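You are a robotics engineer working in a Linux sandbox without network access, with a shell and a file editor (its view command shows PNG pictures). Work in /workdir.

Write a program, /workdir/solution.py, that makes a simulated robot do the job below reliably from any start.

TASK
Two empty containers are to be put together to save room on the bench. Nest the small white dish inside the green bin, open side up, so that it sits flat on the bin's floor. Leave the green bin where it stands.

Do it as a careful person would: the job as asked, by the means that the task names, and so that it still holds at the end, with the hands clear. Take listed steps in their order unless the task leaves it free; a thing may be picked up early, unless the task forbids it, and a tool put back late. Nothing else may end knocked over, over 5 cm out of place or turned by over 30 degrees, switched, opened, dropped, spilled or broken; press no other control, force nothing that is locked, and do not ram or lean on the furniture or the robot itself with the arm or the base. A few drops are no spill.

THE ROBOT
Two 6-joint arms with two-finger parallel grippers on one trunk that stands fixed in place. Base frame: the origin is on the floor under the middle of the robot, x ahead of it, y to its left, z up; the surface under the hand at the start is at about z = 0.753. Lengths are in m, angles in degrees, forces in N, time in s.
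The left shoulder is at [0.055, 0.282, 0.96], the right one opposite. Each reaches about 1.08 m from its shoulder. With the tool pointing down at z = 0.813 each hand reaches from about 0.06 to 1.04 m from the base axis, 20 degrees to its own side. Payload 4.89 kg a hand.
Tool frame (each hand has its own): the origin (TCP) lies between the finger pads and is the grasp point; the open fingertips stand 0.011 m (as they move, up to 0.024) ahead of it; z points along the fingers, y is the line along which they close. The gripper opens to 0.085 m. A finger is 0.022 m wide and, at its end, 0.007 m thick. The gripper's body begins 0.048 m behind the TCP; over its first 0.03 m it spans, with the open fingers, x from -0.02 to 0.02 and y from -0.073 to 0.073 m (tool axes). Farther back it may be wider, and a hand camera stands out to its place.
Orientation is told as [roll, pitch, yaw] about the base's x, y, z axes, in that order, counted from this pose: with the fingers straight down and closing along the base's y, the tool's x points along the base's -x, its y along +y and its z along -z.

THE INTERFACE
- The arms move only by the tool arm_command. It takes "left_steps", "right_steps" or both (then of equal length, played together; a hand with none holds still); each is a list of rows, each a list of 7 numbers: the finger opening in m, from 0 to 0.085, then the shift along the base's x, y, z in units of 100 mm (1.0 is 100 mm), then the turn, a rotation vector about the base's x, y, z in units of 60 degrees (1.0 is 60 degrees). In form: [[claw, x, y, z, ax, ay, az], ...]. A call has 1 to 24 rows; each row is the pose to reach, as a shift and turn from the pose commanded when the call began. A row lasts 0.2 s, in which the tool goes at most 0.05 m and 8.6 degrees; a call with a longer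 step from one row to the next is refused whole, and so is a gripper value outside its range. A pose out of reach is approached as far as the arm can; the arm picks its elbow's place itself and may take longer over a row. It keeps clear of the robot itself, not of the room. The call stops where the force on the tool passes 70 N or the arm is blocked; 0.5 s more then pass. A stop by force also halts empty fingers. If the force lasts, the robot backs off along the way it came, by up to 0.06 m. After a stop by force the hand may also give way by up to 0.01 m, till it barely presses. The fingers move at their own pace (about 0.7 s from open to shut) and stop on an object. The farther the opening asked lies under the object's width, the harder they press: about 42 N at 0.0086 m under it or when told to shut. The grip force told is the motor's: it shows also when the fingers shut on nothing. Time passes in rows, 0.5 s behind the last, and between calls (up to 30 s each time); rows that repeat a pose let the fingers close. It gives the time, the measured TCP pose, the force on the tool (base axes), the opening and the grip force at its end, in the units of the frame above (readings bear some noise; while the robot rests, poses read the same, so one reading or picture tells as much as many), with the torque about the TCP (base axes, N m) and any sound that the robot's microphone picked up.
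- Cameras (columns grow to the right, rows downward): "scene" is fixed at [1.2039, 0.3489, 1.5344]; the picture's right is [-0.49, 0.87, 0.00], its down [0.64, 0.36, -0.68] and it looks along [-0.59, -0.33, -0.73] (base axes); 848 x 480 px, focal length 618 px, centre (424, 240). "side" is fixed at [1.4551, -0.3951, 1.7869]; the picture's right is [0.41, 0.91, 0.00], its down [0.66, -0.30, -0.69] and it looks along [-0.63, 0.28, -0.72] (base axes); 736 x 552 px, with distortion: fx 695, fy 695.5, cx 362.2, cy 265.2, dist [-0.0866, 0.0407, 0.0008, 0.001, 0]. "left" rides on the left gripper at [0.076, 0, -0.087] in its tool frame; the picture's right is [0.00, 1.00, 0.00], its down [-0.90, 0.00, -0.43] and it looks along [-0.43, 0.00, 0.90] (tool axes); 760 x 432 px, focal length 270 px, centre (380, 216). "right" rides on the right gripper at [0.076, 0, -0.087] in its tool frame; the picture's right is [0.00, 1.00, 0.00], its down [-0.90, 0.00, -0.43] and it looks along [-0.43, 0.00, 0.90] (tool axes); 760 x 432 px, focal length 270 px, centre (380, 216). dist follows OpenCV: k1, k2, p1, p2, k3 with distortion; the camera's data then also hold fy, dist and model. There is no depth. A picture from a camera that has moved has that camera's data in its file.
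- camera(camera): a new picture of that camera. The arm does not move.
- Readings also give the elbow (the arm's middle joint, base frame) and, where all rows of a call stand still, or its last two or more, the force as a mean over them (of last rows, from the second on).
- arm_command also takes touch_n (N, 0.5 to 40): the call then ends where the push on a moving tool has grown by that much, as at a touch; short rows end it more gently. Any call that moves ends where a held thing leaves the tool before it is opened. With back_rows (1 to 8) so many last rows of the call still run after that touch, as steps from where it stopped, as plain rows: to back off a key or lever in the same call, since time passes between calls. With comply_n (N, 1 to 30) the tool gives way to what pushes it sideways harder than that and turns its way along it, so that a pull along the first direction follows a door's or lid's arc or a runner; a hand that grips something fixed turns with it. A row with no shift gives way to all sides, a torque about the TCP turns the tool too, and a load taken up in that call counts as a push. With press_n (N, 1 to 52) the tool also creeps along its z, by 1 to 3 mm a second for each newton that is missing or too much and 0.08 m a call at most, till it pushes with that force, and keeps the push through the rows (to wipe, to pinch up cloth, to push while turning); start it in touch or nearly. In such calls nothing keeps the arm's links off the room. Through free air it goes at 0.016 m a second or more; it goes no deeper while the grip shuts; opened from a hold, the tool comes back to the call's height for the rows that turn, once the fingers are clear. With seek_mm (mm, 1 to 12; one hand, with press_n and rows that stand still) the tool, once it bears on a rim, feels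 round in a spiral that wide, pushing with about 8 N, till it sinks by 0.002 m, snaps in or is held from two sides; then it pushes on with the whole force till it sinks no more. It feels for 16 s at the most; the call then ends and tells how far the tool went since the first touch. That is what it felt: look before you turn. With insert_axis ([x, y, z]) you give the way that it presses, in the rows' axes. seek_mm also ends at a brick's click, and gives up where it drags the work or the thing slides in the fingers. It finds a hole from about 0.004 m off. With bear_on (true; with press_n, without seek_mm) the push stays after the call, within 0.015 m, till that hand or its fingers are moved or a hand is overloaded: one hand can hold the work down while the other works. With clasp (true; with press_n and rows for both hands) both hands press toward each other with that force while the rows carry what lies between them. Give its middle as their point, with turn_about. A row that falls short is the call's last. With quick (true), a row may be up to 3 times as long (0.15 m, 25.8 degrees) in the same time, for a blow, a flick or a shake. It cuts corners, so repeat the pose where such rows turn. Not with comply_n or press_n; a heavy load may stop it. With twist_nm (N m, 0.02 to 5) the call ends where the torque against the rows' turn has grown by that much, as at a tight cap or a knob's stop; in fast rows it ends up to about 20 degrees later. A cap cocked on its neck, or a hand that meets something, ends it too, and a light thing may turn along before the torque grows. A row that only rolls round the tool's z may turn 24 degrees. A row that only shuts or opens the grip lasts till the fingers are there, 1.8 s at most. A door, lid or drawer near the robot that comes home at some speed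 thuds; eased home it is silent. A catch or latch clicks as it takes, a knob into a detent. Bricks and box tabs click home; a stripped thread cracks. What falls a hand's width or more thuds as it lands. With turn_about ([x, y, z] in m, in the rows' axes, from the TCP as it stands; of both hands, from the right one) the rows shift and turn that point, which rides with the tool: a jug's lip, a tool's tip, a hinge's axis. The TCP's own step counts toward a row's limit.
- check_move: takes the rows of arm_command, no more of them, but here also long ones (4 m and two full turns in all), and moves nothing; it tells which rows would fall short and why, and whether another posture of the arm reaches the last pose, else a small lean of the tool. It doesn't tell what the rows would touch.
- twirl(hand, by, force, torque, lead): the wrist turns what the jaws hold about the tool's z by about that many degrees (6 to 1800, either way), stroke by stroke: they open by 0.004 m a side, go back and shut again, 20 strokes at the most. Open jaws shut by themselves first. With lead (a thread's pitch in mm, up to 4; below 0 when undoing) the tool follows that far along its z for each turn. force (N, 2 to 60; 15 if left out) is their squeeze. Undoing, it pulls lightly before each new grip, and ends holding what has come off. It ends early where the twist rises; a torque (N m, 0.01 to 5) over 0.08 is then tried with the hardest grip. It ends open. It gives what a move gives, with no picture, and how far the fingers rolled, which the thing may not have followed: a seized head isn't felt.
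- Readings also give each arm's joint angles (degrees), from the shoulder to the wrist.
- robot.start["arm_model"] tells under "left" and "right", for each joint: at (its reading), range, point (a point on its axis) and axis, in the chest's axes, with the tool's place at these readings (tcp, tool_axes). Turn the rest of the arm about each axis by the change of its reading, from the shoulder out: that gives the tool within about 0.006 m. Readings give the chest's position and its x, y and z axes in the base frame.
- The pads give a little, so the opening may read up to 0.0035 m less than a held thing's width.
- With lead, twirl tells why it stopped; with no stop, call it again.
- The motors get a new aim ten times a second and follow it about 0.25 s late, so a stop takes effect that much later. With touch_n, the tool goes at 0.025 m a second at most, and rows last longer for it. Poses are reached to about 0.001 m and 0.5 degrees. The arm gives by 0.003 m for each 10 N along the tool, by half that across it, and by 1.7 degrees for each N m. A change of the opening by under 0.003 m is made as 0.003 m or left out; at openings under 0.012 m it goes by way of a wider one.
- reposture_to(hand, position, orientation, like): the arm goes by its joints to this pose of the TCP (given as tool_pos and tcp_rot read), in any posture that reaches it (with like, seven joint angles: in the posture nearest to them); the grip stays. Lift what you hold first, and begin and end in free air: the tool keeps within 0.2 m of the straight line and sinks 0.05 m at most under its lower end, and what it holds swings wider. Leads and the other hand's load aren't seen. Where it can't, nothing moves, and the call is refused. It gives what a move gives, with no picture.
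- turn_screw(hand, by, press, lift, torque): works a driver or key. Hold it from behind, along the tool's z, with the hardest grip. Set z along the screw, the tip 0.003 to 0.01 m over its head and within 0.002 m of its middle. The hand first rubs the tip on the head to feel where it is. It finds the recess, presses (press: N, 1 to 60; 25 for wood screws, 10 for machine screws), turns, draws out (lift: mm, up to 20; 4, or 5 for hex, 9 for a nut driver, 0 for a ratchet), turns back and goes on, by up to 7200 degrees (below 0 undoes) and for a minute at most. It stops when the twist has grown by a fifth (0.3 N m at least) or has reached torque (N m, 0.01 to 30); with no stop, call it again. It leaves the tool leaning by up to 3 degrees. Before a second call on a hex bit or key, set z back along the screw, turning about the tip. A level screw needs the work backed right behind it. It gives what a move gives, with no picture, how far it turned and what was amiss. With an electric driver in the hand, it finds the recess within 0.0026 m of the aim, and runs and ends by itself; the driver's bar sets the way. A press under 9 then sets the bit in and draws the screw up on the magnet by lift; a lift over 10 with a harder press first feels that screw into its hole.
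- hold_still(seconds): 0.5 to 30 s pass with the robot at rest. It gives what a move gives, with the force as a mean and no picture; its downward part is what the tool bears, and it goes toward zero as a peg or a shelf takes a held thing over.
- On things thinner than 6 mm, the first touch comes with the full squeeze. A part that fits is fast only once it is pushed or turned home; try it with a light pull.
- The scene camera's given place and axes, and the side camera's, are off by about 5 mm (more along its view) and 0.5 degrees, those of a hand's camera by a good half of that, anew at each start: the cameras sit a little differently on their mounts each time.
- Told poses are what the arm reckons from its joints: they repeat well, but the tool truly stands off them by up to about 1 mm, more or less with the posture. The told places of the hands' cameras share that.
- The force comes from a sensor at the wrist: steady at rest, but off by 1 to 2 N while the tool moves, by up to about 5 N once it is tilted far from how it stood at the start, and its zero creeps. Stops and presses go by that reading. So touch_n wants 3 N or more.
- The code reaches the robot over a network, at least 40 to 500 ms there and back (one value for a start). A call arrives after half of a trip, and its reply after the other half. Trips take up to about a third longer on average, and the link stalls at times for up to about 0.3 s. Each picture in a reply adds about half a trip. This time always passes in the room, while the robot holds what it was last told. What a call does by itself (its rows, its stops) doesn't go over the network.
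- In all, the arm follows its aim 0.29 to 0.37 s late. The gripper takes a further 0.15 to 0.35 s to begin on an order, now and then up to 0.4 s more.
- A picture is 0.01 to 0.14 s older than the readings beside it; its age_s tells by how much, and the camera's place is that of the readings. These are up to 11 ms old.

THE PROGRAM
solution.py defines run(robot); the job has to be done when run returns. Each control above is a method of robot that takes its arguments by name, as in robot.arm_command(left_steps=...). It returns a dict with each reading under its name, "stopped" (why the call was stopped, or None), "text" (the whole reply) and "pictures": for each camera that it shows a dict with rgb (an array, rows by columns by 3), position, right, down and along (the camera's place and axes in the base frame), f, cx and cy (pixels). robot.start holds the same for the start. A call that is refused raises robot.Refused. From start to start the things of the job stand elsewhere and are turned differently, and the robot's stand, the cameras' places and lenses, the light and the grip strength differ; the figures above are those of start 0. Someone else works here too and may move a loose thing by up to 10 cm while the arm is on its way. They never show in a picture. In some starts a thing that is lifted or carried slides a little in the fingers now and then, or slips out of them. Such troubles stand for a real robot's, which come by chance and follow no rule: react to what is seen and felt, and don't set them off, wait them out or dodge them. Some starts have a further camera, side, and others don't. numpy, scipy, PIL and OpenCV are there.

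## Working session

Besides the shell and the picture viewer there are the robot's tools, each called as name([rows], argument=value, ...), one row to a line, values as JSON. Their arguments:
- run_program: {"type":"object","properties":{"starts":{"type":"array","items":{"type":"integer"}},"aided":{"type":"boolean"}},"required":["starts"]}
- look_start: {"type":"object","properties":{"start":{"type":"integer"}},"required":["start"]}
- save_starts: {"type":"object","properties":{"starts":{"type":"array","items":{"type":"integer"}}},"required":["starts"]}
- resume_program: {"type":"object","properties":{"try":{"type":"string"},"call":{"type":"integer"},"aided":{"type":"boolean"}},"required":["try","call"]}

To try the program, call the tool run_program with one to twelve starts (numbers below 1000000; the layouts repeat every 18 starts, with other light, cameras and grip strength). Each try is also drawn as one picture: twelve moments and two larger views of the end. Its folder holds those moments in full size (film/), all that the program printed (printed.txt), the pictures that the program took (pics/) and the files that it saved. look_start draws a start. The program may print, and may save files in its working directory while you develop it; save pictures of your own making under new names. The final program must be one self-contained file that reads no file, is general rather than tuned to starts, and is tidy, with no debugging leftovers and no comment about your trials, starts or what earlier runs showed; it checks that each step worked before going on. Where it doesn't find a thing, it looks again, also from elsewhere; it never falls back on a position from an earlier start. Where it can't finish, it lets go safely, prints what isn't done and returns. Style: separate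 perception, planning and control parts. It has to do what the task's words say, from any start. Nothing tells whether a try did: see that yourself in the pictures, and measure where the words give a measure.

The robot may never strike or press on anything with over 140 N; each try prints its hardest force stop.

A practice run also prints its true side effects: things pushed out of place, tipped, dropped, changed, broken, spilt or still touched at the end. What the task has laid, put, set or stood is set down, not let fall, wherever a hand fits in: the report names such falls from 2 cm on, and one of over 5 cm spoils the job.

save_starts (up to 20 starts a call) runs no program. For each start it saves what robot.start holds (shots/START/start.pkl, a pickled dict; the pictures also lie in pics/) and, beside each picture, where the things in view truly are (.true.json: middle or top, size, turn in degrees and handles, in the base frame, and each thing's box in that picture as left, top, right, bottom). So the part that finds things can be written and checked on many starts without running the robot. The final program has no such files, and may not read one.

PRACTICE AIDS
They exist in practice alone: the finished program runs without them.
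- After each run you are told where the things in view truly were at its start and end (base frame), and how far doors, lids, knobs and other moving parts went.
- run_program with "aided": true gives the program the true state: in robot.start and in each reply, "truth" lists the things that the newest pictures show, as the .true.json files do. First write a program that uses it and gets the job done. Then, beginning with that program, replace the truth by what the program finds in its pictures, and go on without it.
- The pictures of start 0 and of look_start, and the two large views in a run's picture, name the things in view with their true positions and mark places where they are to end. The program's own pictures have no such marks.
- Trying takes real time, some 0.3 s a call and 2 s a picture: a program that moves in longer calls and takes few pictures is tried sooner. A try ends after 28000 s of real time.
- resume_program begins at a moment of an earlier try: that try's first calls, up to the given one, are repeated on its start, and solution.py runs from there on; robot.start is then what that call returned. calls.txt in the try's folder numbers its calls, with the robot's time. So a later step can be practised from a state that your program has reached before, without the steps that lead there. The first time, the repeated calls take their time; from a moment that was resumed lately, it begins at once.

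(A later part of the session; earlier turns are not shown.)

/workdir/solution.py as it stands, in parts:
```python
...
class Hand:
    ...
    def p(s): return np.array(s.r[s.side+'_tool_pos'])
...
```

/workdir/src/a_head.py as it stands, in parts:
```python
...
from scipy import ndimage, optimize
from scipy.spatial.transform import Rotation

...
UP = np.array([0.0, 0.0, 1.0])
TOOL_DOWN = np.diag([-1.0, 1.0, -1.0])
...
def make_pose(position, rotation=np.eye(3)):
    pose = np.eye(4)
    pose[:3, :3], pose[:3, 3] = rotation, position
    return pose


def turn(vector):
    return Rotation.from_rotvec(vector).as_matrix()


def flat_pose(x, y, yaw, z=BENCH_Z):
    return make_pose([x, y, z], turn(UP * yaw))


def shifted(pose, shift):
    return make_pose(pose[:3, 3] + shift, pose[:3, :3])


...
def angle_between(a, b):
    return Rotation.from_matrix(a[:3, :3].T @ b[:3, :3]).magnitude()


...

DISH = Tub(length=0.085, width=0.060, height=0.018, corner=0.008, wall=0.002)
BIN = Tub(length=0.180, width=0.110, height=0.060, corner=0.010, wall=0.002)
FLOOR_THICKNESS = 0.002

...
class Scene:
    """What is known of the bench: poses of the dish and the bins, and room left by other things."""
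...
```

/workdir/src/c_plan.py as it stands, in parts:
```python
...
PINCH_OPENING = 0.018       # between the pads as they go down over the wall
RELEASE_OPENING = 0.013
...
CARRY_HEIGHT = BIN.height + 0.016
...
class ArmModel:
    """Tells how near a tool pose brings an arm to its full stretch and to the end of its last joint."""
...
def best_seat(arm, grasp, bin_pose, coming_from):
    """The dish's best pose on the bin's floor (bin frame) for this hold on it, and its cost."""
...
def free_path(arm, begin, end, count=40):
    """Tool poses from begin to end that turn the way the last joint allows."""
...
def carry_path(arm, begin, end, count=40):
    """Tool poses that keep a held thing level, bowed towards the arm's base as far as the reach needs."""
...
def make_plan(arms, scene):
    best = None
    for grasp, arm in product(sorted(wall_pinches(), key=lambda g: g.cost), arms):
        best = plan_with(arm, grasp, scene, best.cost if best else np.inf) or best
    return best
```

```bash
cd /workdir; cat > src/d_hand.py <<'E'

# ------------------------------------------------------------------------------- control

OPEN, SHUT = 0.085, 0.0
ROWS_PER_CALL = 20


class Hand:
    """Moves one arm along tool poses and keeps its latest readings."""

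    def __init__(self, robot, side):
        self.robot, self.side = robot, side
        self.model = ArmModel(robot.start, side)
        self.reading = robot.start
        self.home = self.aim = self.pose
        self.opening = OPEN

    @property
    def pose(self):
        rotation = Rotation.from_euler("xyz", self.reading[f"{self.side}_tcp_rot"], degrees=True)
        return make_pose(self.reading[f"{self.side}_tool_pos"], rotation.as_matrix() @ TOOL_DOWN)

    def _play(self, poses, **options):
        """One call, one row a pose. Tells whether it ran to its end and got there."""
        rows = [[self.opening, *(pose[:3, 3] - self.aim[:3, 3]) / 0.1,
                 *Rotation.from_matrix(pose[:3, :3] @ self.aim[:3, :3].T).as_rotvec(degrees=True) / 60]
                for pose in poses]
        self.reading = self.robot.arm_command(**{f"{self.side}_steps": np.array(rows).tolist()}, **options)
        miss = np.linalg.norm(self.pose[:3, 3] - poses[-1][:3, 3])
        arrived = not self.reading["stopped"] and miss < 0.005 and angle_between(self.pose, poses[-1]) < 0.05
        self.aim = poses[-1] if arrived else self.pose
        return arrived

    def follow(self, path, step=0.04, **options):
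        """Go through the poses, starting and ending gently, in rows no longer than the step."""
        path = [self.aim, *path]
        places = np.array([pose[:3, 3] for pose in path])
        lengths = [max(np.linalg.norm(b[:3, 3] - a[:3, 3]) / step, angle_between(a, b) / np.radians(7.5), 1e-6)
                   for a, b in zip(path, path[1:])]
        marks = np.concatenate([[0], np.cumsum(lengths)])
        count = int(np.ceil(marks[-1])) + 2
        pace = np.minimum(np.minimum(np.arange(1, count + 1), np.arange(count, 0, -1)), 2.5)
        times = np.minimum(np.cumsum(pace) / pace.sum() * marks[-1], marks[-1])
        rotations = Slerp(marks, Rotation.from_matrix([pose[:3, :3] for pose in path]))(times).as_matrix()
        poses = [make_pose([np.interp(t, marks, axis) for axis in places.T], rotation)
                 for t, rotation in zip(times, rotations)]
        return all(self._play(poses[i:i + ROWS_PER_CALL], **options) for i in range(0, count, ROWS_PER_CALL))

    def go(self, pose, **options):
        return self.follow(free_path(self.model, self.aim, pose), **options)

    def feel_towards(self, pose, step=0.004):
        """A slow straight move that ends at the first touch. Tells whether it got there untouched."""
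        return self.follow([pose], step=step, touch_n=4.0)

    def rise_to(self, z, step=0.02):
        return self.aim[2, 3] >= z or self.follow([shifted(self.aim, UP * (z - self.aim[2, 3]))], step=step)

    def set_fingers(self, opening):
        self.opening = opening
        self._play([self.aim] * 5)

E
sed -i 's/import Rotation$/import Rotation, Slerp/' src/a_head.py
cat > src/x_aided.py <<'E'
import pickle
def run(robot):
    hands={s:Hand(robot,s) for s in ('right','left')}
    known={};log=[]
    def eat(r):
        for t in r['truth']: known.setdefault(t['name'],{}).update(t)
    eat(robot.start)
    def look(tag,h,*cams):
        for c in cams or (h.side,):
            r=robot.camera(camera=c);eat(r)
            log.append(dict(tag=tag,cam=c,pic=r['pictures'][c],truth={k:dict(v) for k,v in known.items() if 'bin' in k or 'dish' in k},tool=h.pose,opening=h.opening))
        d=known['screw dish'];print(tag,'t',h.reading['t'],'tcp',h.pose[:3,3],'gap',h.reading[h.side+'_finger_gap'],h.reading[h.side+'_gripper_force'],'F',h.reading[h.side+'_force'],h.reading['stopped'],'| dish',d['centre'],d['yaw'],d['tilt'],'bin',known['green tested bin']['top'],known['green tested bin']['yaw'])
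    def scene():
        d=known['screw dish'];b=known['green tested bin'];r=known.get('red reject bin',dict(centre=[.65,.055],yaw=91))
        return Scene(flat_pose(*d['centre'][:2],np.radians(d['yaw'])),flat_pose(*b['top'][:2],np.radians(b['yaw']+90)),flat_pose(*r['centre'][:2],np.radians(r['yaw']+90)))
    try:
        h=hands['right']
        h.go(make_pose([0.79,-0.02,0.99],TOOL_DOWN@turn([0,-0.17,0])));look('survey',h,'right','scene')
        for k in range(3):
            sc=scene();p=make_plan([x.model for x in hands.values()],sc)
            if p is None: print('no plan');return
            if p.arm.side!=h.side:
                h.rise_to(0.88);h.go(h.home);h=hands[p.arm.side]
            tool=sc.dish@p.grasp.tool
            h.opening=PINCH_OPENING
            print('go',h.go(shifted(tool,UP*CARRY_HEIGHT)));look('hover',h)
            def moved(): return np.linalg.norm(scene().dish[:3,3]-sc.dish[:3,3])>0.004
            if moved(): continue
            print(h.feel_towards(shifted(tool,UP*0.025),0.005));look('near',h)
            if moved(): h.rise_to(0.86);continue
            print(h.feel_towards(tool));look('down',h)
            if moved(): h.rise_to(0.86);continue
            break
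        h.set_fingers(SHUT);look('shut',h)
        h.rise_to(tool[2,3]+0.012,0.006);look('lift1',h)
        h.rise_to(tool[2,3]+CARRY_HEIGHT);look('lift2',h,h.side,'scene')
        for k in range(2):
            sc=scene();seat,c=best_seat(p.arm,p.grasp,sc.bin,h.aim);goal=sc.bin@seat@p.grasp.tool
            print(h.follow(carry_path(p.arm,h.aim,shifted(goal,UP*CARRY_HEIGHT))[0],step=0.025));look('over',h,h.side,'scene','side')
            if np.linalg.norm(scene().bin[:3,3]-sc.bin[:3,3])<0.004: break
        print(h.feel_towards(shifted(goal,UP*0.03),0.005));look('half',h)
        print(h.feel_towards(shifted(goal,-UP*0.006),0.003));look('touch',h);print('dz',h.pose[2,3]-goal[2,3])
        h.set_fingers(RELEASE_OPENING);look('open',h)
        h.rise_to(goal[2,3]+CARRY_HEIGHT);look('up',h)
        h.go(make_pose([0.79,-0.02 if h.side=='right' else 0.03,0.99],TOOL_DOWN@turn([0,-0.17,0])));look('end',h,h.side,'scene','side')
    finally:
        pickle.dump(log,open('log.pkl','wb'))
E
cat src/a_head.py src/c_plan.py src/d_hand.py src/x_aided.py > solution.py
```

```text
(no output)
```

run_program(starts=[0,8,13,15], aided=true)

```text
start 0: the program ran to its end; ended at 39 s after 33 calls; force stops 0; side effects: none; picture: runs/004_start0/film.png
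truly, at the start (base frame, m): screw dish middle [0.918, 0.07, 0.762], turned -141.0 degrees; green tested bin top [0.828, -0.106, 0.755], turned -81.0 degrees; supply mains plug middle [0.555, -0.288, 0.819], turned 180.0 degrees; tester mains plug middle [0.655, -0.288, 0.819], turned 180.0 degrees; tester lid middle [0.589, 0.238, 0.834], turned to -0.0 degrees (shut 0.0, open 100.0); test button middle [0.598, 0.355, 0.807], slid to -0.0 (shut 0.0, open 0.004); circuit board tester middle [0.588, 0.28, 0.796], turned 90.0 degrees; tester power switch middle [0.599, 0.393, 0.808], turned to -12.0 degrees (shut -12.0, open 12.0); tester mains cord middle [0.575, -0.077, 0.766]; supply mains cord middle [0.512, 0.241, 0.761]; ink pad middle [0.815, -0.242, 0.761], turned 90.0 degrees; green tested bin middle [0.828, -0.106, 0.783], turned -81.0 degrees; red reject bin middle [0.65, 0.055, 0.783], turned 91.0 degrees; circuit board middle [0.651, 0.055, 0.762], turned -177.0 degrees; circuit board middle [0.801, 0.346, 0.771], turned 96.0 degrees; inspection stamp middle [0.95, -0.235, 0.792], turned -180.0 degrees
truly, at the end (base frame, m): screw dish middle [0.848, -0.102, 0.766], turned -171.0 degrees; green tested bin top [0.828, -0.106, 0.755], turned -81.0 degrees; supply mains plug middle [0.555, -0.288, 0.819], turned 180.0 degrees; tester mains plug middle [0.655, -0.288, 0.819], turned 180.0 degrees; green tested bin middle [0.828, -0.106, 0.783], turned -81.0 degrees; red reject bin middle [0.65, 0.055, 0.783], turned 91.0 degrees; silicone key strip middle [0.857, 0.167, 0.768], turned 177.0 degrees; circuit board middle [0.651, 0.055, 0.762], turned -177.0 degrees; silicone key strip middle [0.861, 0.189, 0.768], turned 177.0 degrees; key strip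 tray middle [0.86, 0.2, 0.771], turned 88.0 degrees; silicone key strip middle [0.857, 0.211, 0.768], turned 179.0 degrees; silicone key strip middle [0.863, 0.233, 0.768], turned 178.0 degrees; tester mains cord middle [0.575, -0.077, 0.766]; tester lid middle [0.589, 0.238, 0.834], turned to -0.0 degrees (shut 0.0, open 100.0); lot card middle [0.984, 0.2, 0.761], turned 90.0 degrees; ink pad middle [0.815, -0.242, 0.761], turned 90.0 degrees
truly, parts that move: tester lid turns from 0 (shut) to 100 (open) degrees: -0 at the start, -0 to -0 on the way, -0 at the end; test button slides from 0 (shut) to 4 (open) mm: -0 at the start, -0 to -0 on the way, -0 at the end; tester power switch turns from -12 (shut) to 12 (open) degrees: -12 at the start, -12 to -12 on the way, -12 at the end
survey t 2.8 tcp [ 0.7897 -0.0202  0.9902] gap 0.0853 0.0 F [0.3, 0.0, 0.2] None | dish [0.918, 0.07, 0.762] -141.0 0 bin [0.828, -0.106, 0.755] -81.0
go True
hover t 9.4 tcp [0.8836 0.0461 0.8589] gap 0.0181 0.1 F [-0.4, -0.1, 0.8] None | dish [0.918, 0.07, 0.762] -141.0 0 bin [0.828, -0.106, 0.755] -81.0
True
near t 12.7 tcp [0.8842 0.0459 0.808 ] gap 0.0181 0.1 F [-0.1, 0.1, 0.9] None | dish [0.918, 0.07, 0.762] -141.0 0 bin [0.828, -0.106, 0.755] -81.0
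True
down t 15.3 tcp [0.8845 0.0457 0.7831] gap 0.0181 0.0 F [0.3, -0.2, 0.8] None | dish [0.918, 0.07, 0.762] -141.0 0 bin [0.828, -0.106, 0.755] -81.0
shut t 17.6 tcp [0.8845 0.0457 0.7833] gap 0.0027 36.6 F [-0.1, -0.1, 1.2] None | dish [0.918, 0.07, 0.762] -141.0 0 bin [0.828, -0.106, 0.755] -81.0
lift1 t 19.6 tcp [0.8843 0.0456 0.7952] gap 0.0027 36.7 F [0.2, 0.3, -0.6] None | dish [0.918, 0.07, 0.774] -141.0 0 bin [0.828, -0.106, 0.755] -81.0
lift2 t 21.6 tcp [0.8841 0.046  0.8592] gap 0.0027 36.7 F [-0.3, 0.3, -0.1] None | dish [0.918, 0.071, 0.838] -141.0 0 bin [0.828, -0.106, 0.755] -81.0
True
over t 24.3 tcp [ 0.8063 -0.1069  0.8613] gap 0.0027 36.3 F [-0.1, 0.1, 0.9] None | dish [0.847, -0.102, 0.84] -171.0 0 bin [0.828, -0.106, 0.755] -81.0
True
half t 27.7 tcp [ 0.8063 -0.1069  0.815 ] gap 0.0027 36.9 F [-0.1, 0.0, 0.1] None | dish [0.847, -0.102, 0.794] -171.0 0 bin [0.828, -0.106, 0.755] -81.0
False
touch t 31.0 tcp [ 0.8062 -0.1068  0.7868] gap 0.0027 36.4 F [-0.1, -0.1, 1.7] stopped in row 14 (left hand): the force on the tool changed by as much as was asked; the commanded pose now lies on the row's line, as far along as the tool got | dish [0.847, -0.102, 0.766] -171.0 0 bin [0.828, -0.106, 0.755] -81.0
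dz 0.0017844004675331426
open t 33.2 tcp [ 0.8063 -0.1068  0.7871] gap 0.0128 0.1 F [-0.2, -0.2, 1.6] None | dish [0.848, -0.102, 0.766] -171.0 0 bin [0.828, -0.106, 0.755] -81.0
up t 35.2 tcp [ 0.8066 -0.1068  0.8613] gap 0.0128 0.0 F [-0.2, 0.3, 0.1] None | dish [0.848, -0.102, 0.766] -171.0 0 bin [0.828, -0.106, 0.755] -81.0
end t 38.5 tcp [0.7907 0.0298 0.9903] gap 0.0128 0.0 F [-0.4, -0.3, 0.4] None | dish [0.848, -0.102, 0.766] -171.0 0 bin [0.828, -0.106, 0.755] -81.0

start 8: the program ran to its end; ended at 38 s after 32 calls; force stops 0; side effects: none; picture: runs/004_start8/film.png
truly, at the start (base frame, m): screw dish middle [0.915, 0.054, 0.762], turned 144.0 degrees; green tested bin top [0.912, -0.089, 0.755], turned 88.0 degrees; tester lid middle [0.589, 0.238, 0.834], turned to -0.0 degrees (shut 0.0, open 100.0); supply mains plug middle [0.555, -0.288, 0.819], turned 180.0 degrees; circuit board tester middle [0.588, 0.28, 0.796], turned 90.0 degrees; test button middle [0.598, 0.355, 0.807], slid to -0.0 (shut 0.0, open 0.004); tester mains plug middle [0.655, -0.288, 0.819], turned 180.0 degrees; tester power switch middle [0.599, 0.393, 0.808], turned to -12.0 degrees (shut -12.0, open 12.0); supply mains cord middle [0.512, 0.241, 0.761]; red reject bin middle [0.65, 0.055, 0.783], turned 91.0 degrees; tester mains cord middle [0.575, -0.077, 0.766]; circuit board middle [0.651, 0.055, 0.762], turned -177.0 degrees; silicone key strip middle [0.857, 0.211, 0.768], turned 179.0 degrees; circuit board middle [0.801, 0.346, 0.771], turned 96.0 degrees; silicone key strip middle [0.857, 0.167, 0.768], turned 177.0 degrees; silicone key strip middle [0.861, 0.189, 0.768], turned 177.0 degrees
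truly, at the end (base frame, m): screw dish middle [0.936, -0.089, 0.766], turned 178.0 degrees; green tested bin top [0.912, -0.089, 0.755], turned 88.0 degrees; tester lid middle [0.589, 0.238, 0.834], turned to -0.0 degrees (shut 0.0, open 100.0); green tested bin middle [0.912, -0.089, 0.783], turned 88.0 degrees; red reject bin middle [0.65, 0.055, 0.783], turned 91.0 degrees; circuit board middle [0.651, 0.055, 0.762], turned -177.0 degrees; silicone key strip middle [0.857, 0.167, 0.768], turned 177.0 degrees; circuit board tester middle [0.588, 0.28, 0.796], turned 90.0 degrees; silicone key strip middle [0.861, 0.189, 0.768], turned 177.0 degrees; tester mains cord middle [0.575, -0.077, 0.766]; test button middle [0.598, 0.355, 0.807], slid to -0.0 (shut 0.0, open 0.004); key strip tray middle [0.86, 0.2, 0.771], turned 88.0 degrees; ink pad middle [0.815, -0.242, 0.761], turned 90.0 degrees; silicone key strip middle [0.857, 0.211, 0.768], turned 179.0 degrees; tester power switch middle [0.599, 0.393, 0.808], turned to -12.0 degrees (shut -12.0, open 12.0); supply mains cord middle [0.512, 0.241, 0.761]
truly, parts that move: tester lid turns from 0 (shut) to 100 (open) degrees: -0 at the start, -0 to -0 on the way, -0 at the end; test button slides from 0 (shut) to 4 (open) mm: -0 at the start, -0 to -0 on the way, -0 at the end; tester power switch turns from -12 (shut) to 12 (open) degrees: -12 at the start, -12 to -12 on the way, -12 at the end
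survey t 2.9 tcp [ 0.7901 -0.0197  0.9896] gap 0.0852 0.0 F [-0.5, -0.4, 0.0] None | dish [0.915, 0.054, 0.762] 144.0 0 bin [0.912, -0.089, 0.755] 88.0
go True
hover t 8.3 tcp [0.8772 0.0725 0.8599] gap 0.0184 0.0 F [-0.4, -0.3, 0.5] None | dish [0.915, 0.054, 0.762] 144.0 0 bin [0.912, -0.089, 0.755] 88.0
True
near t 11.7 tcp [0.877  0.0724 0.8085] gap 0.0184 0.1 F [0.1, -0.1, 0.8] None | dish [0.915, 0.054, 0.762] 144.0 0 bin [0.912, -0.089, 0.755] 88.0
True
down t 14.2 tcp [0.8769 0.0722 0.7839] gap 0.0184 0.0 F [0.1, 0.1, 0.8] None | dish [0.915, 0.054, 0.762] 144.0 0 bin [0.912, -0.089, 0.755] 88.0
shut t 16.4 tcp [0.8769 0.0722 0.784 ] gap 0.0028 25.9 F [0.2, 0.0, 1.0] None | dish [0.915, 0.054, 0.762] 144.0 0 bin [0.912, -0.089, 0.755] 88.0
lift1 t 18.1 tcp [0.8768 0.0723 0.7964] gap 0.0028 25.5 F [0.2, -0.1, 0.1] None | dish [0.915, 0.054, 0.775] 144.0 0 bin [0.912, -0.089, 0.755] 88.0
lift2 t 20.1 tcp [0.8769 0.0724 0.8606] gap 0.0028 25.9 F [-0.1, 0.2, -0.2] None | dish [0.915, 0.054, 0.839] 144.0 0 bin [0.912, -0.089, 0.755] 88.0
True
over t 22.7 tcp [ 0.8948 -0.0957  0.8619] gap 0.0028 26.1 F [0.3, 0.9, 0.4] None | dish [0.936, -0.089, 0.84] 178.0 0 bin [0.912, -0.089, 0.755] 88.0
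True
half t 26.2 tcp [ 0.8953 -0.0957  0.8162] gap 0.0028 25.8 F [0.5, 0.3, 0.7] None | dish [0.937, -0.089, 0.794] 178.0 0 bin [0.912, -0.089, 0.755] 88.0
False
touch t 29.6 tcp [ 0.8958 -0.0957  0.7879] gap 0.0028 25.9 F [-0.3, 0.1, 2.5] stopped in row 14 (right hand): the force on the tool changed by as much as was asked; the commanded pose now lies on the row's line, as far along as the tool got | dish [0.937, -0.089, 0.766] 178.0 0 bin [0.912, -0.089, 0.755] 88.0
dz 0.0017544447269555175
open t 31.8 tcp [ 0.8947 -0.0955  0.7879] gap 0.0128 0.1 F [0.3, 0.3, 0.9] None | dish [0.936, -0.089, 0.766] 178.0 0 bin [0.912, -0.089, 0.755] 88.0
up t 33.7 tcp [ 0.895  -0.0956  0.8623] gap 0.0128 0.0 F [0.2, 0.6, -0.3] None | dish [0.936, -0.089, 0.766] 178.0 0 bin [0.912, -0.089, 0.755] 88.0
end t 37.5 tcp [ 0.7894 -0.0203  0.9896] gap 0.0128 0.0 F [-0.4, -0.7, -0.7] None | dish [0.936, -0.089, 0.766] 178.0 0 bin [0.912, -0.089, 0.755] 88.0

start 13: the program ran to its end; ended at 60 s after 38 calls; force stops 0; side effects: none; picture: runs/004_start13/film.png
truly, at the start (base frame, m): screw dish middle [0.869, -0.043, 0.762], turned 9.0 degrees; green tested bin top [0.85, -0.15, 0.755], turned 90.0 degrees; tester lid middle [0.589, 0.188, 0.834], turned to -0.0 degrees (shut 0.0, open 100.0); supply mains plug middle [0.555, -0.338, 0.819], turned 180.0 degrees; test button middle [0.598, 0.305, 0.807], slid to -0.0 (shut 0.0, open 0.004); circuit board tester middle [0.588, 0.23, 0.796], turned 90.0 degrees; tester mains plug middle [0.655, -0.338, 0.819], turned 180.0 degrees; tester power switch middle [0.599, 0.343, 0.808], turned to -12.0 degrees (shut -12.0, open 12.0); supply mains cord middle [0.512, 0.191, 0.761]; tester mains cord middle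 [0.575, -0.127, 0.766]; red reject bin middle [0.65, 0.005, 0.783], turned 91.0 degrees; circuit board middle [0.651, 0.005, 0.762], turned -177.0 degrees; circuit board middle [0.801, 0.296, 0.771], turned 96.0 degrees; silicone key strip middle [0.857, 0.161, 0.768], turned 179.0 degrees; silicone key strip middle [0.863, 0.183, 0.768], turned 178.0 degrees; silicone key strip middle [0.861, 0.139, 0.768], turned 177.0 degrees
truly, at the end (base frame, m): screw dish middle [0.874, -0.15, 0.766], turned 0.0 degrees; green tested bin top [0.85, -0.15, 0.755], turned 90.0 degrees; red reject bin middle [0.65, 0.005, 0.783], turned 91.0 degrees; green tested bin middle [0.85, -0.15, 0.783], turned 90.0 degrees; silicone key strip middle [0.857, 0.117, 0.768], turned 177.0 degrees; circuit board middle [0.651, 0.005, 0.762], turned -177.0 degrees; silicone key strip middle [0.861, 0.139, 0.768], turned 177.0 degrees; tester lid middle [0.589, 0.188, 0.834], turned to -0.0 degrees (shut 0.0, open 100.0); key strip tray middle [0.86, 0.15, 0.771], turned 88.0 degrees; silicone key strip middle [0.857, 0.161, 0.768], turned 179.0 degrees; silicone key strip middle [0.863, 0.183, 0.768], turned 178.0 degrees; tester mains cord middle [0.575, -0.127, 0.766]; test button middle [0.598, 0.305, 0.807], slid to -0.0 (shut 0.0, open 0.004); circuit board tester middle [0.588, 0.23, 0.796], turned 90.0 degrees; lot card middle [0.984, 0.15, 0.761], turned 90.0 degrees; tester power switch middle [0.599, 0.343, 0.808], turned to -12.0 degrees (shut -12.0, open 12.0)
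truly, parts that move: tester lid turns from 0 (shut) to 100 (open) degrees: -0 at the start, -0 to -0 on the way, -0 at the end; test button slides from 0 (shut) to 4 (open) mm: -0 at the start, -0 to -0 on the way, -0 at the end; tester power switch turns from -12 (shut) to 12 (open) degrees: -12 at the start, -12 to -12 on the way, -12 at the end
survey t 3.3 tcp [ 0.79   -0.02    0.9898] gap 0.0852 0.1 F [-0.1, 0.2, 0.8] None | dish [0.869, -0.043, 0.762] 9.0 0 bin [0.85, -0.15, 0.755] 90.0
go True
hover t 8.7 tcp [ 0.828  -0.0498  0.8583] gap 0.0184 0.1 F [-0.5, 0.3, 0.4] None | dish [0.869, -0.043, 0.762] 9.0 0 bin [0.85, -0.15, 0.755] 90.0
True
near t 12.7 tcp [ 0.8278 -0.0498  0.8067] gap 0.0184 0.0 F [-0.5, 0.2, 0.2] None | dish [0.926, -0.041, 0.762] 8.0 0 bin [0.85, -0.15, 0.755] 90.0
go True
hover t 22.7 tcp [ 0.8852 -0.0497  0.8593] gap 0.0184 0.1 F [-0.2, 0.3, 0.0] None | dish [0.926, -0.041, 0.762] 8.0 0 bin [0.85, -0.15, 0.755] 90.0
True
near t 26.7 tcp [ 0.8848 -0.0495  0.8081] gap 0.0184 0.1 F [-0.2, 0.6, 0.3] None | dish [0.926, -0.041, 0.762] 8.0 0 bin [0.85, -0.15, 0.755] 90.0
True
down t 29.9 tcp [ 0.8852 -0.0496  0.7831] gap 0.0184 0.1 F [0.1, 0.5, 0.5] None | dish [0.926, -0.041, 0.762] 8.0 0 bin [0.85, -0.15, 0.755] 90.0
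shut t 32.6 tcp [ 0.8852 -0.0497  0.7833] gap 0.0028 17.8 F [0.2, 0.6, 1.0] None | dish [0.925, -0.041, 0.762] 8.0 0 bin [0.85, -0.15, 0.755] 90.0
lift1 t 35.0 tcp [ 0.885  -0.0495  0.7952] gap 0.0028 16.8 F [0.1, 0.8, -0.1] None | dish [0.925, -0.041, 0.774] 8.0 0 bin [0.85, -0.15, 0.755] 90.0
lift2 t 37.6 tcp [ 0.8854 -0.0498  0.8589] gap 0.0028 16.9 F [-0.2, 0.2, -0.6] None | dish [0.925, -0.041, 0.838] 8.0 0 bin [0.85, -0.15, 0.755] 90.0
True
over t 40.8 tcp [ 0.8336 -0.1528  0.8608] gap 0.0028 16.8 F [0.2, 0.7, 0.0] None | dish [0.874, -0.15, 0.835] 0.0 1 bin [0.85, -0.15, 0.755] 90.0
True
half t 45.5 tcp [ 0.8335 -0.1525  0.8146] gap 0.0028 16.7 F [0.4, 0.7, 0.1] None | dish [0.874, -0.15, 0.789] 0.0 1 bin [0.85, -0.15, 0.755] 90.0
False
touch t 49.2 tcp [ 0.8339 -0.1526  0.7913] gap 0.0028 15.9 F [-0.2, 0.4, 1.5] stopped in row 12 (right hand): the force on the tool changed by as much as was asked; the commanded pose now lies on the row's line, as far along as the tool got | dish [0.874, -0.15, 0.766] 0.0 0 bin [0.85, -0.15, 0.755] 90.0
dz 0.006284400467533091
open t 51.8 tcp [ 0.8339 -0.1526  0.7914] gap 0.0128 0.0 F [-0.1, 0.6, 0.2] None | dish [0.874, -0.15, 0.766] 0.0 0 bin [0.85, -0.15, 0.755] 90.0
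up t 54.4 tcp [ 0.8336 -0.1528  0.8609] gap 0.0128 0.1 F [0.2, 0.8, -0.2] None | dish [0.874, -0.15, 0.766] 0.0 0 bin [0.85, -0.15, 0.755] 90.0
end t 58.7 tcp [ 0.7903 -0.0201  0.9901] gap 0.0128 0.0 F [0.1, 0.3, 0.7] None | dish [0.874, -0.15, 0.766] 0.0 0 bin [0.85, -0.15, 0.755] 90.0

start 15: the program ran to its end; ended at 66 s after 42 calls; force stops 0; side effects: none; picture: runs/004_start15/film.png
truly, at the start (base frame, m): screw dish middle [0.922, 0.059, 0.762], turned -134.0 degrees; green tested bin top [0.891, -0.089, 0.755], turned 76.0 degrees; tester lid middle [0.639, 0.238, 0.834], turned to -0.0 degrees (shut 0.0, open 100.0); supply mains plug middle [0.605, -0.288, 0.819], turned 180.0 degrees; test button middle [0.648, 0.355, 0.807], slid to -0.0 (shut 0.0, open 0.004); tester power switch middle [0.649, 0.393, 0.808], turned to -12.0 degrees (shut -12.0, open 12.0); circuit board tester middle [0.638, 0.28, 0.796], turned 90.0 degrees; tester mains plug middle [0.705, -0.288, 0.819], turned 180.0 degrees; supply mains cord middle [0.562, 0.241, 0.761]; tester mains cord middle [0.625, -0.077, 0.766]; circuit board middle [0.851, 0.346, 0.771], turned 96.0 degrees; circuit board middle [0.872, 0.426, 0.777], turned 38.0 degrees; circuit board middle [0.904, 0.351, 0.772], turned -86.0 degrees; circuit board middle [0.927, 0.354, 0.784], turned 65.0 degrees; broad dust brush middle [0.789, 0.54, 0.768], turned -88.0 degrees; circuit board middle [0.899, 0.425, 0.776], turned 65.0 degrees
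truly, at the end (base frame, m): screw dish middle [0.908, -0.099, 0.766], turned 176.0 degrees; green tested bin top [0.891, -0.089, 0.755], turned 76.0 degrees; supply mains plug middle [0.605, -0.288, 0.819], turned 180.0 degrees; red reject bin middle [0.7, 0.055, 0.783], turned 91.0 degrees; circuit board middle [0.701, 0.055, 0.762], turned -177.0 degrees; green tested bin middle [0.891, -0.089, 0.783], turned 76.0 degrees; tester mains plug middle [0.705, -0.288, 0.819], turned 180.0 degrees; silicone key strip middle [0.907, 0.167, 0.768], turned 177.0 degrees; silicone key strip middle [0.911, 0.189, 0.768], turned 177.0 degrees; tester mains cord middle [0.625, -0.077, 0.766]; tester lid middle [0.639, 0.238, 0.834], turned to -0.0 degrees (shut 0.0, open 100.0); key strip tray middle [0.91, 0.2, 0.771], turned 88.0 degrees; silicone key strip middle [0.907, 0.211, 0.768], turned 179.0 degrees; silicone key strip middle [0.913, 0.233, 0.768], turned 178.0 degrees; circuit board tester middle [0.638, 0.28, 0.796], turned 90.0 degrees; ink pad middle [0.865, -0.242, 0.761], turned 90.0 degrees
truly, parts that move: tester lid turns from 0 (shut) to 100 (open) degrees: -0 at the start, -0 to -0 on the way, -0 at the end; test button slides from 0 (shut) to 4 (open) mm: -0 at the start, -0 to -0 on the way, -0 at the end; tester power switch turns from -12 (shut) to 12 (open) degrees: -12 at the start, -12 to -12 on the way, -12 at the end
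survey t 3.0 tcp [ 0.7903 -0.02    0.9897] gap 0.0853 0.0 F [0.0, -0.7, 0.5] None | dish [0.922, 0.059, 0.762] -134.0 0 bin [0.891, -0.089, 0.755] 76.0
go True
hover t 10.1 tcp [0.8963 0.0735 0.8606] gap 0.0175 0.1 F [0.5, -0.2, 0.3] None | dish [0.922, 0.059, 0.762] -134.0 0 bin [0.891, -0.089, 0.755] 76.0
True
near t 13.9 tcp [0.8959 0.0743 0.809 ] gap 0.0175 0.0 F [0.1, 0.2, -0.1] None | dish [0.995, 0.026, 0.762] -136.0 0 bin [0.891, -0.089, 0.755] 76.0
go True
hover t 30.0 tcp [0.9536 0.0092 0.8609] gap 0.0184 0.1 F [-1.1, -0.9, -0.9] None | dish [0.995, 0.026, 0.762] -136.0 0 bin [0.891, -0.089, 0.755] 76.0
True
near t 33.8 tcp [0.9538 0.0091 0.8097] gap 0.0184 0.1 F [-1.1, -1.2, -0.6] None | dish [0.995, 0.026, 0.762] -136.0 0 bin [0.891, -0.089, 0.755] 76.0
True
down t 36.8 tcp [0.9539 0.0093 0.784 ] gap 0.0184 0.1 F [-0.7, -0.5, -0.6] None | dish [0.995, 0.026, 0.762] -136.0 0 bin [0.891, -0.089, 0.755] 76.0
shut t 39.7 tcp [0.9539 0.0093 0.784 ] gap 0.0027 15.2 F [-0.6, -0.6, -0.6] None | dish [0.995, 0.026, 0.762] -136.0 0 bin [0.891, -0.089, 0.755] 76.0
lift1 t 42.0 tcp [0.9538 0.0096 0.7966] gap 0.0027 16.5 F [-0.6, -1.0, -1.0] None | dish [0.995, 0.026, 0.774] -136.0 0 bin [0.891, -0.089, 0.755] 76.0
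lift2 t 44.3 tcp [0.9538 0.0098 0.8601] gap 0.0027 16.3 F [-0.9, -1.4, -0.8] None | dish [0.995, 0.026, 0.838] -136.0 0 bin [0.891, -0.089, 0.755] 76.0
True
over t 47.7 tcp [ 0.8685 -0.0792  0.8623] gap 0.0027 16.4 F [-0.2, -1.2, 0.6] None | dish [0.908, -0.099, 0.84] 176.0 0 bin [0.891, -0.089, 0.755] 76.0
True
half t 52.0 tcp [ 0.8683 -0.0791  0.8165] gap 0.0027 16.5 F [-0.3, -1.1, 0.7] None | dish [0.908, -0.099, 0.794] 176.0 0 bin [0.891, -0.089, 0.755] 76.0
False
touch t 55.9 tcp [ 0.8686 -0.0795  0.7881] gap 0.0027 16.2 F [-0.2, -1.5, 1.1] stopped in row 14 (left hand): the force on the tool changed by as much as was asked; the commanded pose now lies on the row's line, as far along as the tool got | dish [0.908, -0.099, 0.766] 176.0 0 bin [0.891, -0.089, 0.755] 76.0
dz 0.001763323035538722
open t 58.5 tcp [ 0.8686 -0.0795  0.7882] gap 0.0127 0.0 F [-0.5, -1.3, 0.5] None | dish [0.908, -0.099, 0.766] 176.0 0 bin [0.891, -0.089, 0.755] 76.0
up t 60.8 tcp [ 0.8692 -0.0798  0.8617] gap 0.0127 0.0 F [-0.6, -0.9, -0.7] None | dish [0.908, -0.099, 0.766] 176.0 0 bin [0.891, -0.089, 0.755] 76.0
end t 65.0 tcp [0.7898 0.0306 0.9902] gap 0.0127 0.0 F [-0.4, -0.2, -0.7] None | dish [0.908, -0.099, 0.766] 176.0 0 bin [0.891, -0.089, 0.755] 76.0
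```

```bash
cd /workdir; cat > logm.py <<'E'
import sys,pickle,cv2,numpy as np
def montage(ims,out,cols=3,size=(570,324)):
    ims=[cv2.resize(i,size,interpolation=cv2.INTER_AREA) for i in ims]
    while len(ims)%cols: ims.append(ims[0]*0)
    cv2.imwrite(out,np.vstack([np.hstack(ims[k:k+cols]) for k in range(0,len(ims),cols)]))
if __name__=='__main__':
    ims=[]
    for run in sys.argv[2:]:
        for e in pickle.load(open(f'runs/{run}/log.pkl','rb')):
            if e['tag'] in sys.argv[1].split(',') and e['cam'] in('left','right'):
                im=e['pic']['rgb'][:,:,::-1].copy();cv2.putText(im,run+' '+e['tag'],(5,25),0,.8,(0,255,255),2);ims.append(im)
    montage(ims,'pics/a.png')
E
python3 logm.py survey,hover,down,over,half,end 004_start8 004_start13
```

```text
(no output)
```

View /workdir/pics/a.png

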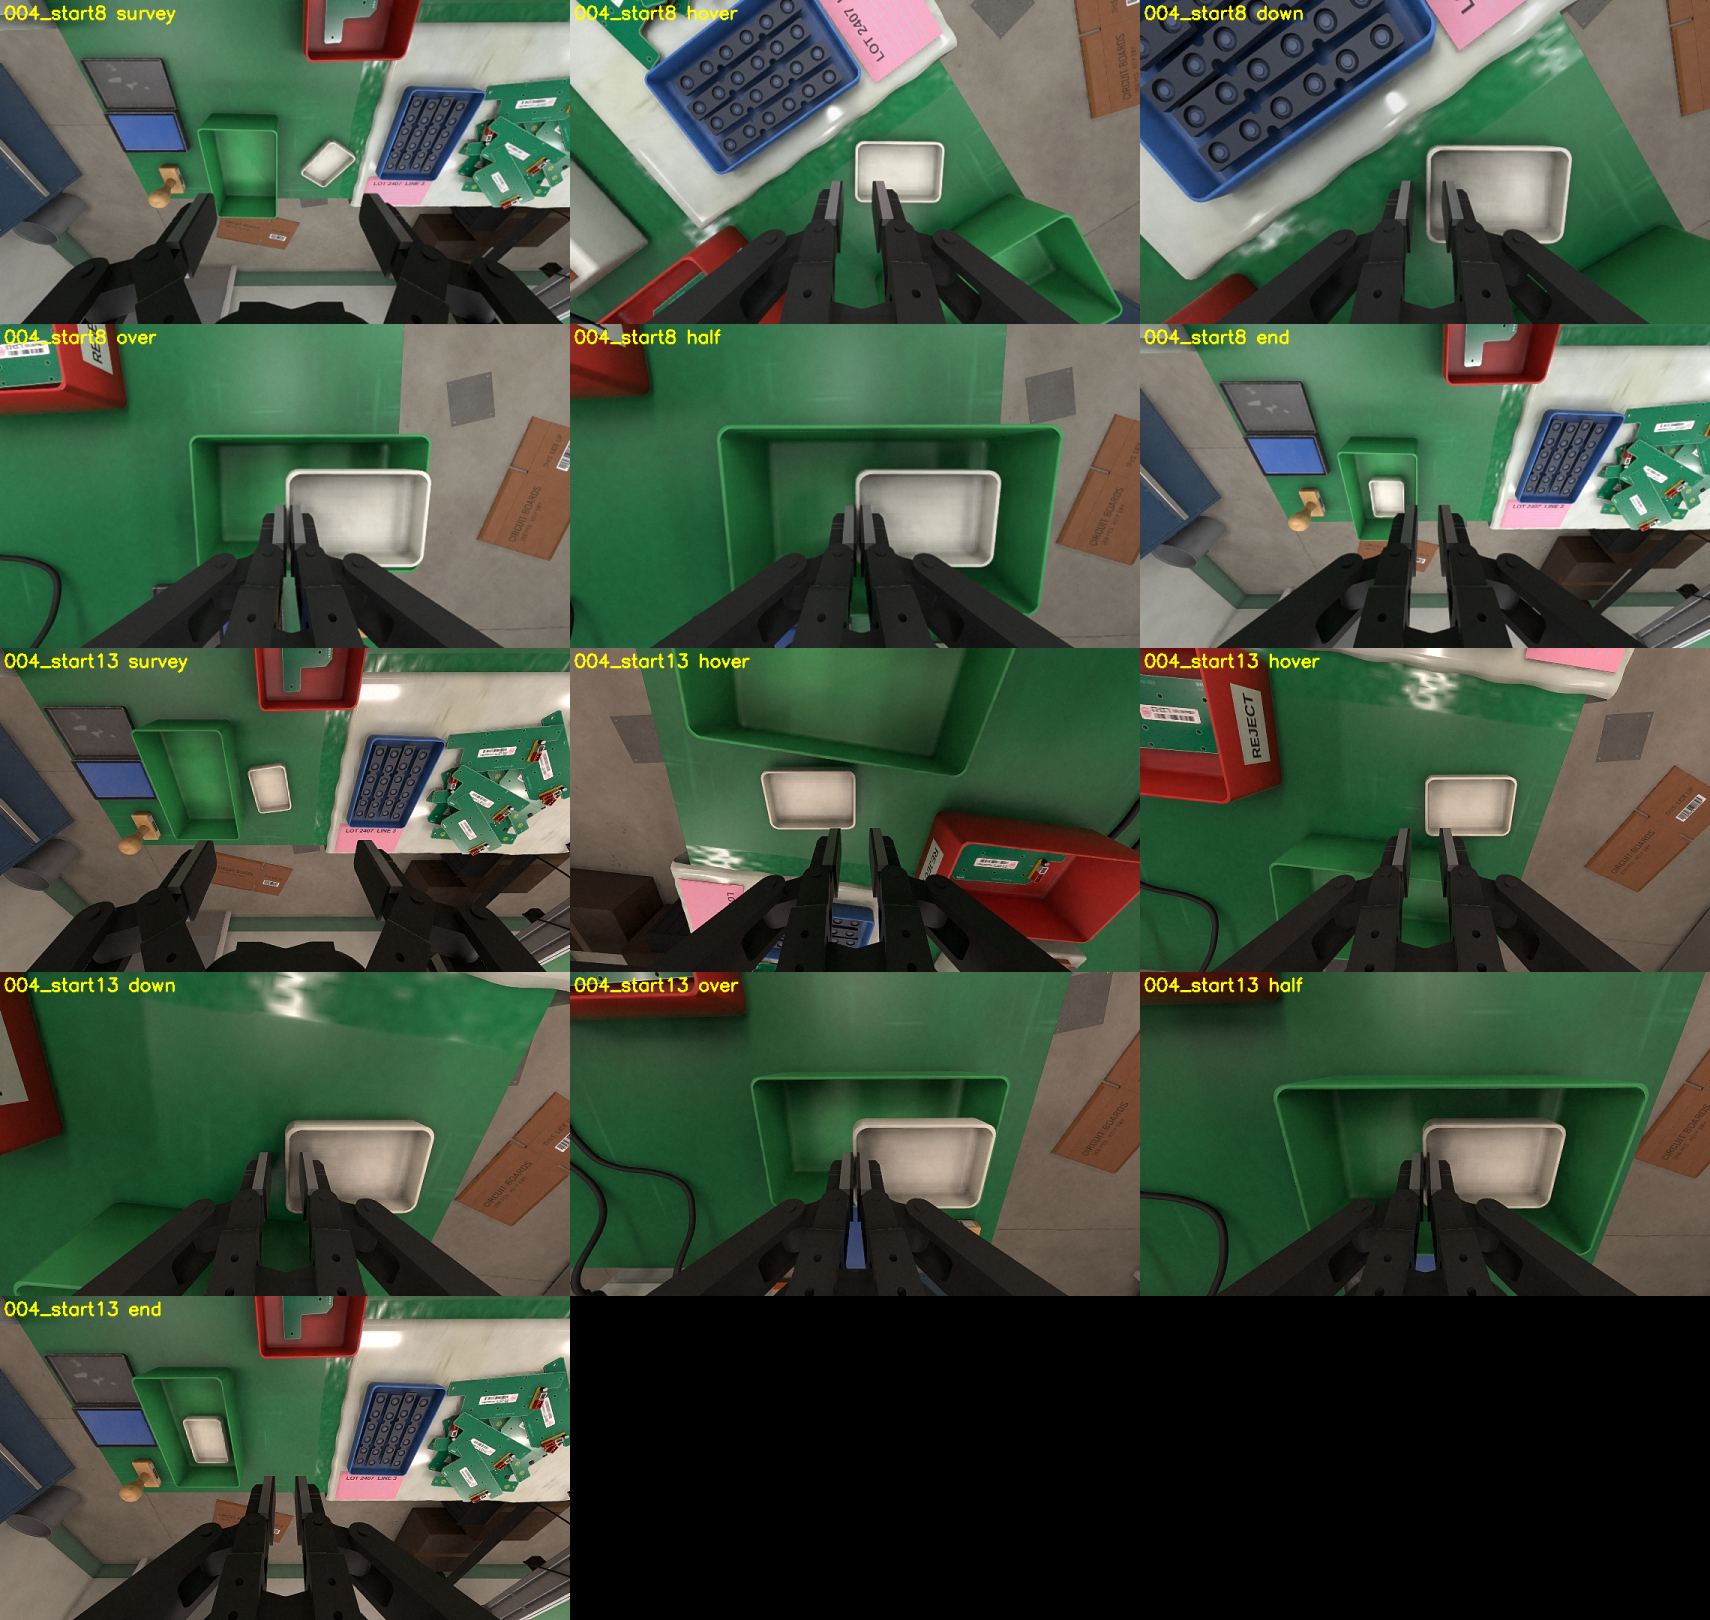

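```bash
cd /workdir; sed -i 's/^FLOOR_THICKNESS = 0.002/FLOOR_THICKNESS = 0.004/; s/wall=0.002)/wall=0.003)/' src/a_head.py
sed -i 's/^import pickle/import pickle,functools\nprint=functools.partial(print,file=open("dbg.txt","w"),flush=True)/' src/x_aided.py
cat src/a_head.py src/c_plan.py src/d_hand.py src/x_aided.py > solution.py
```

```text
(no output)
```

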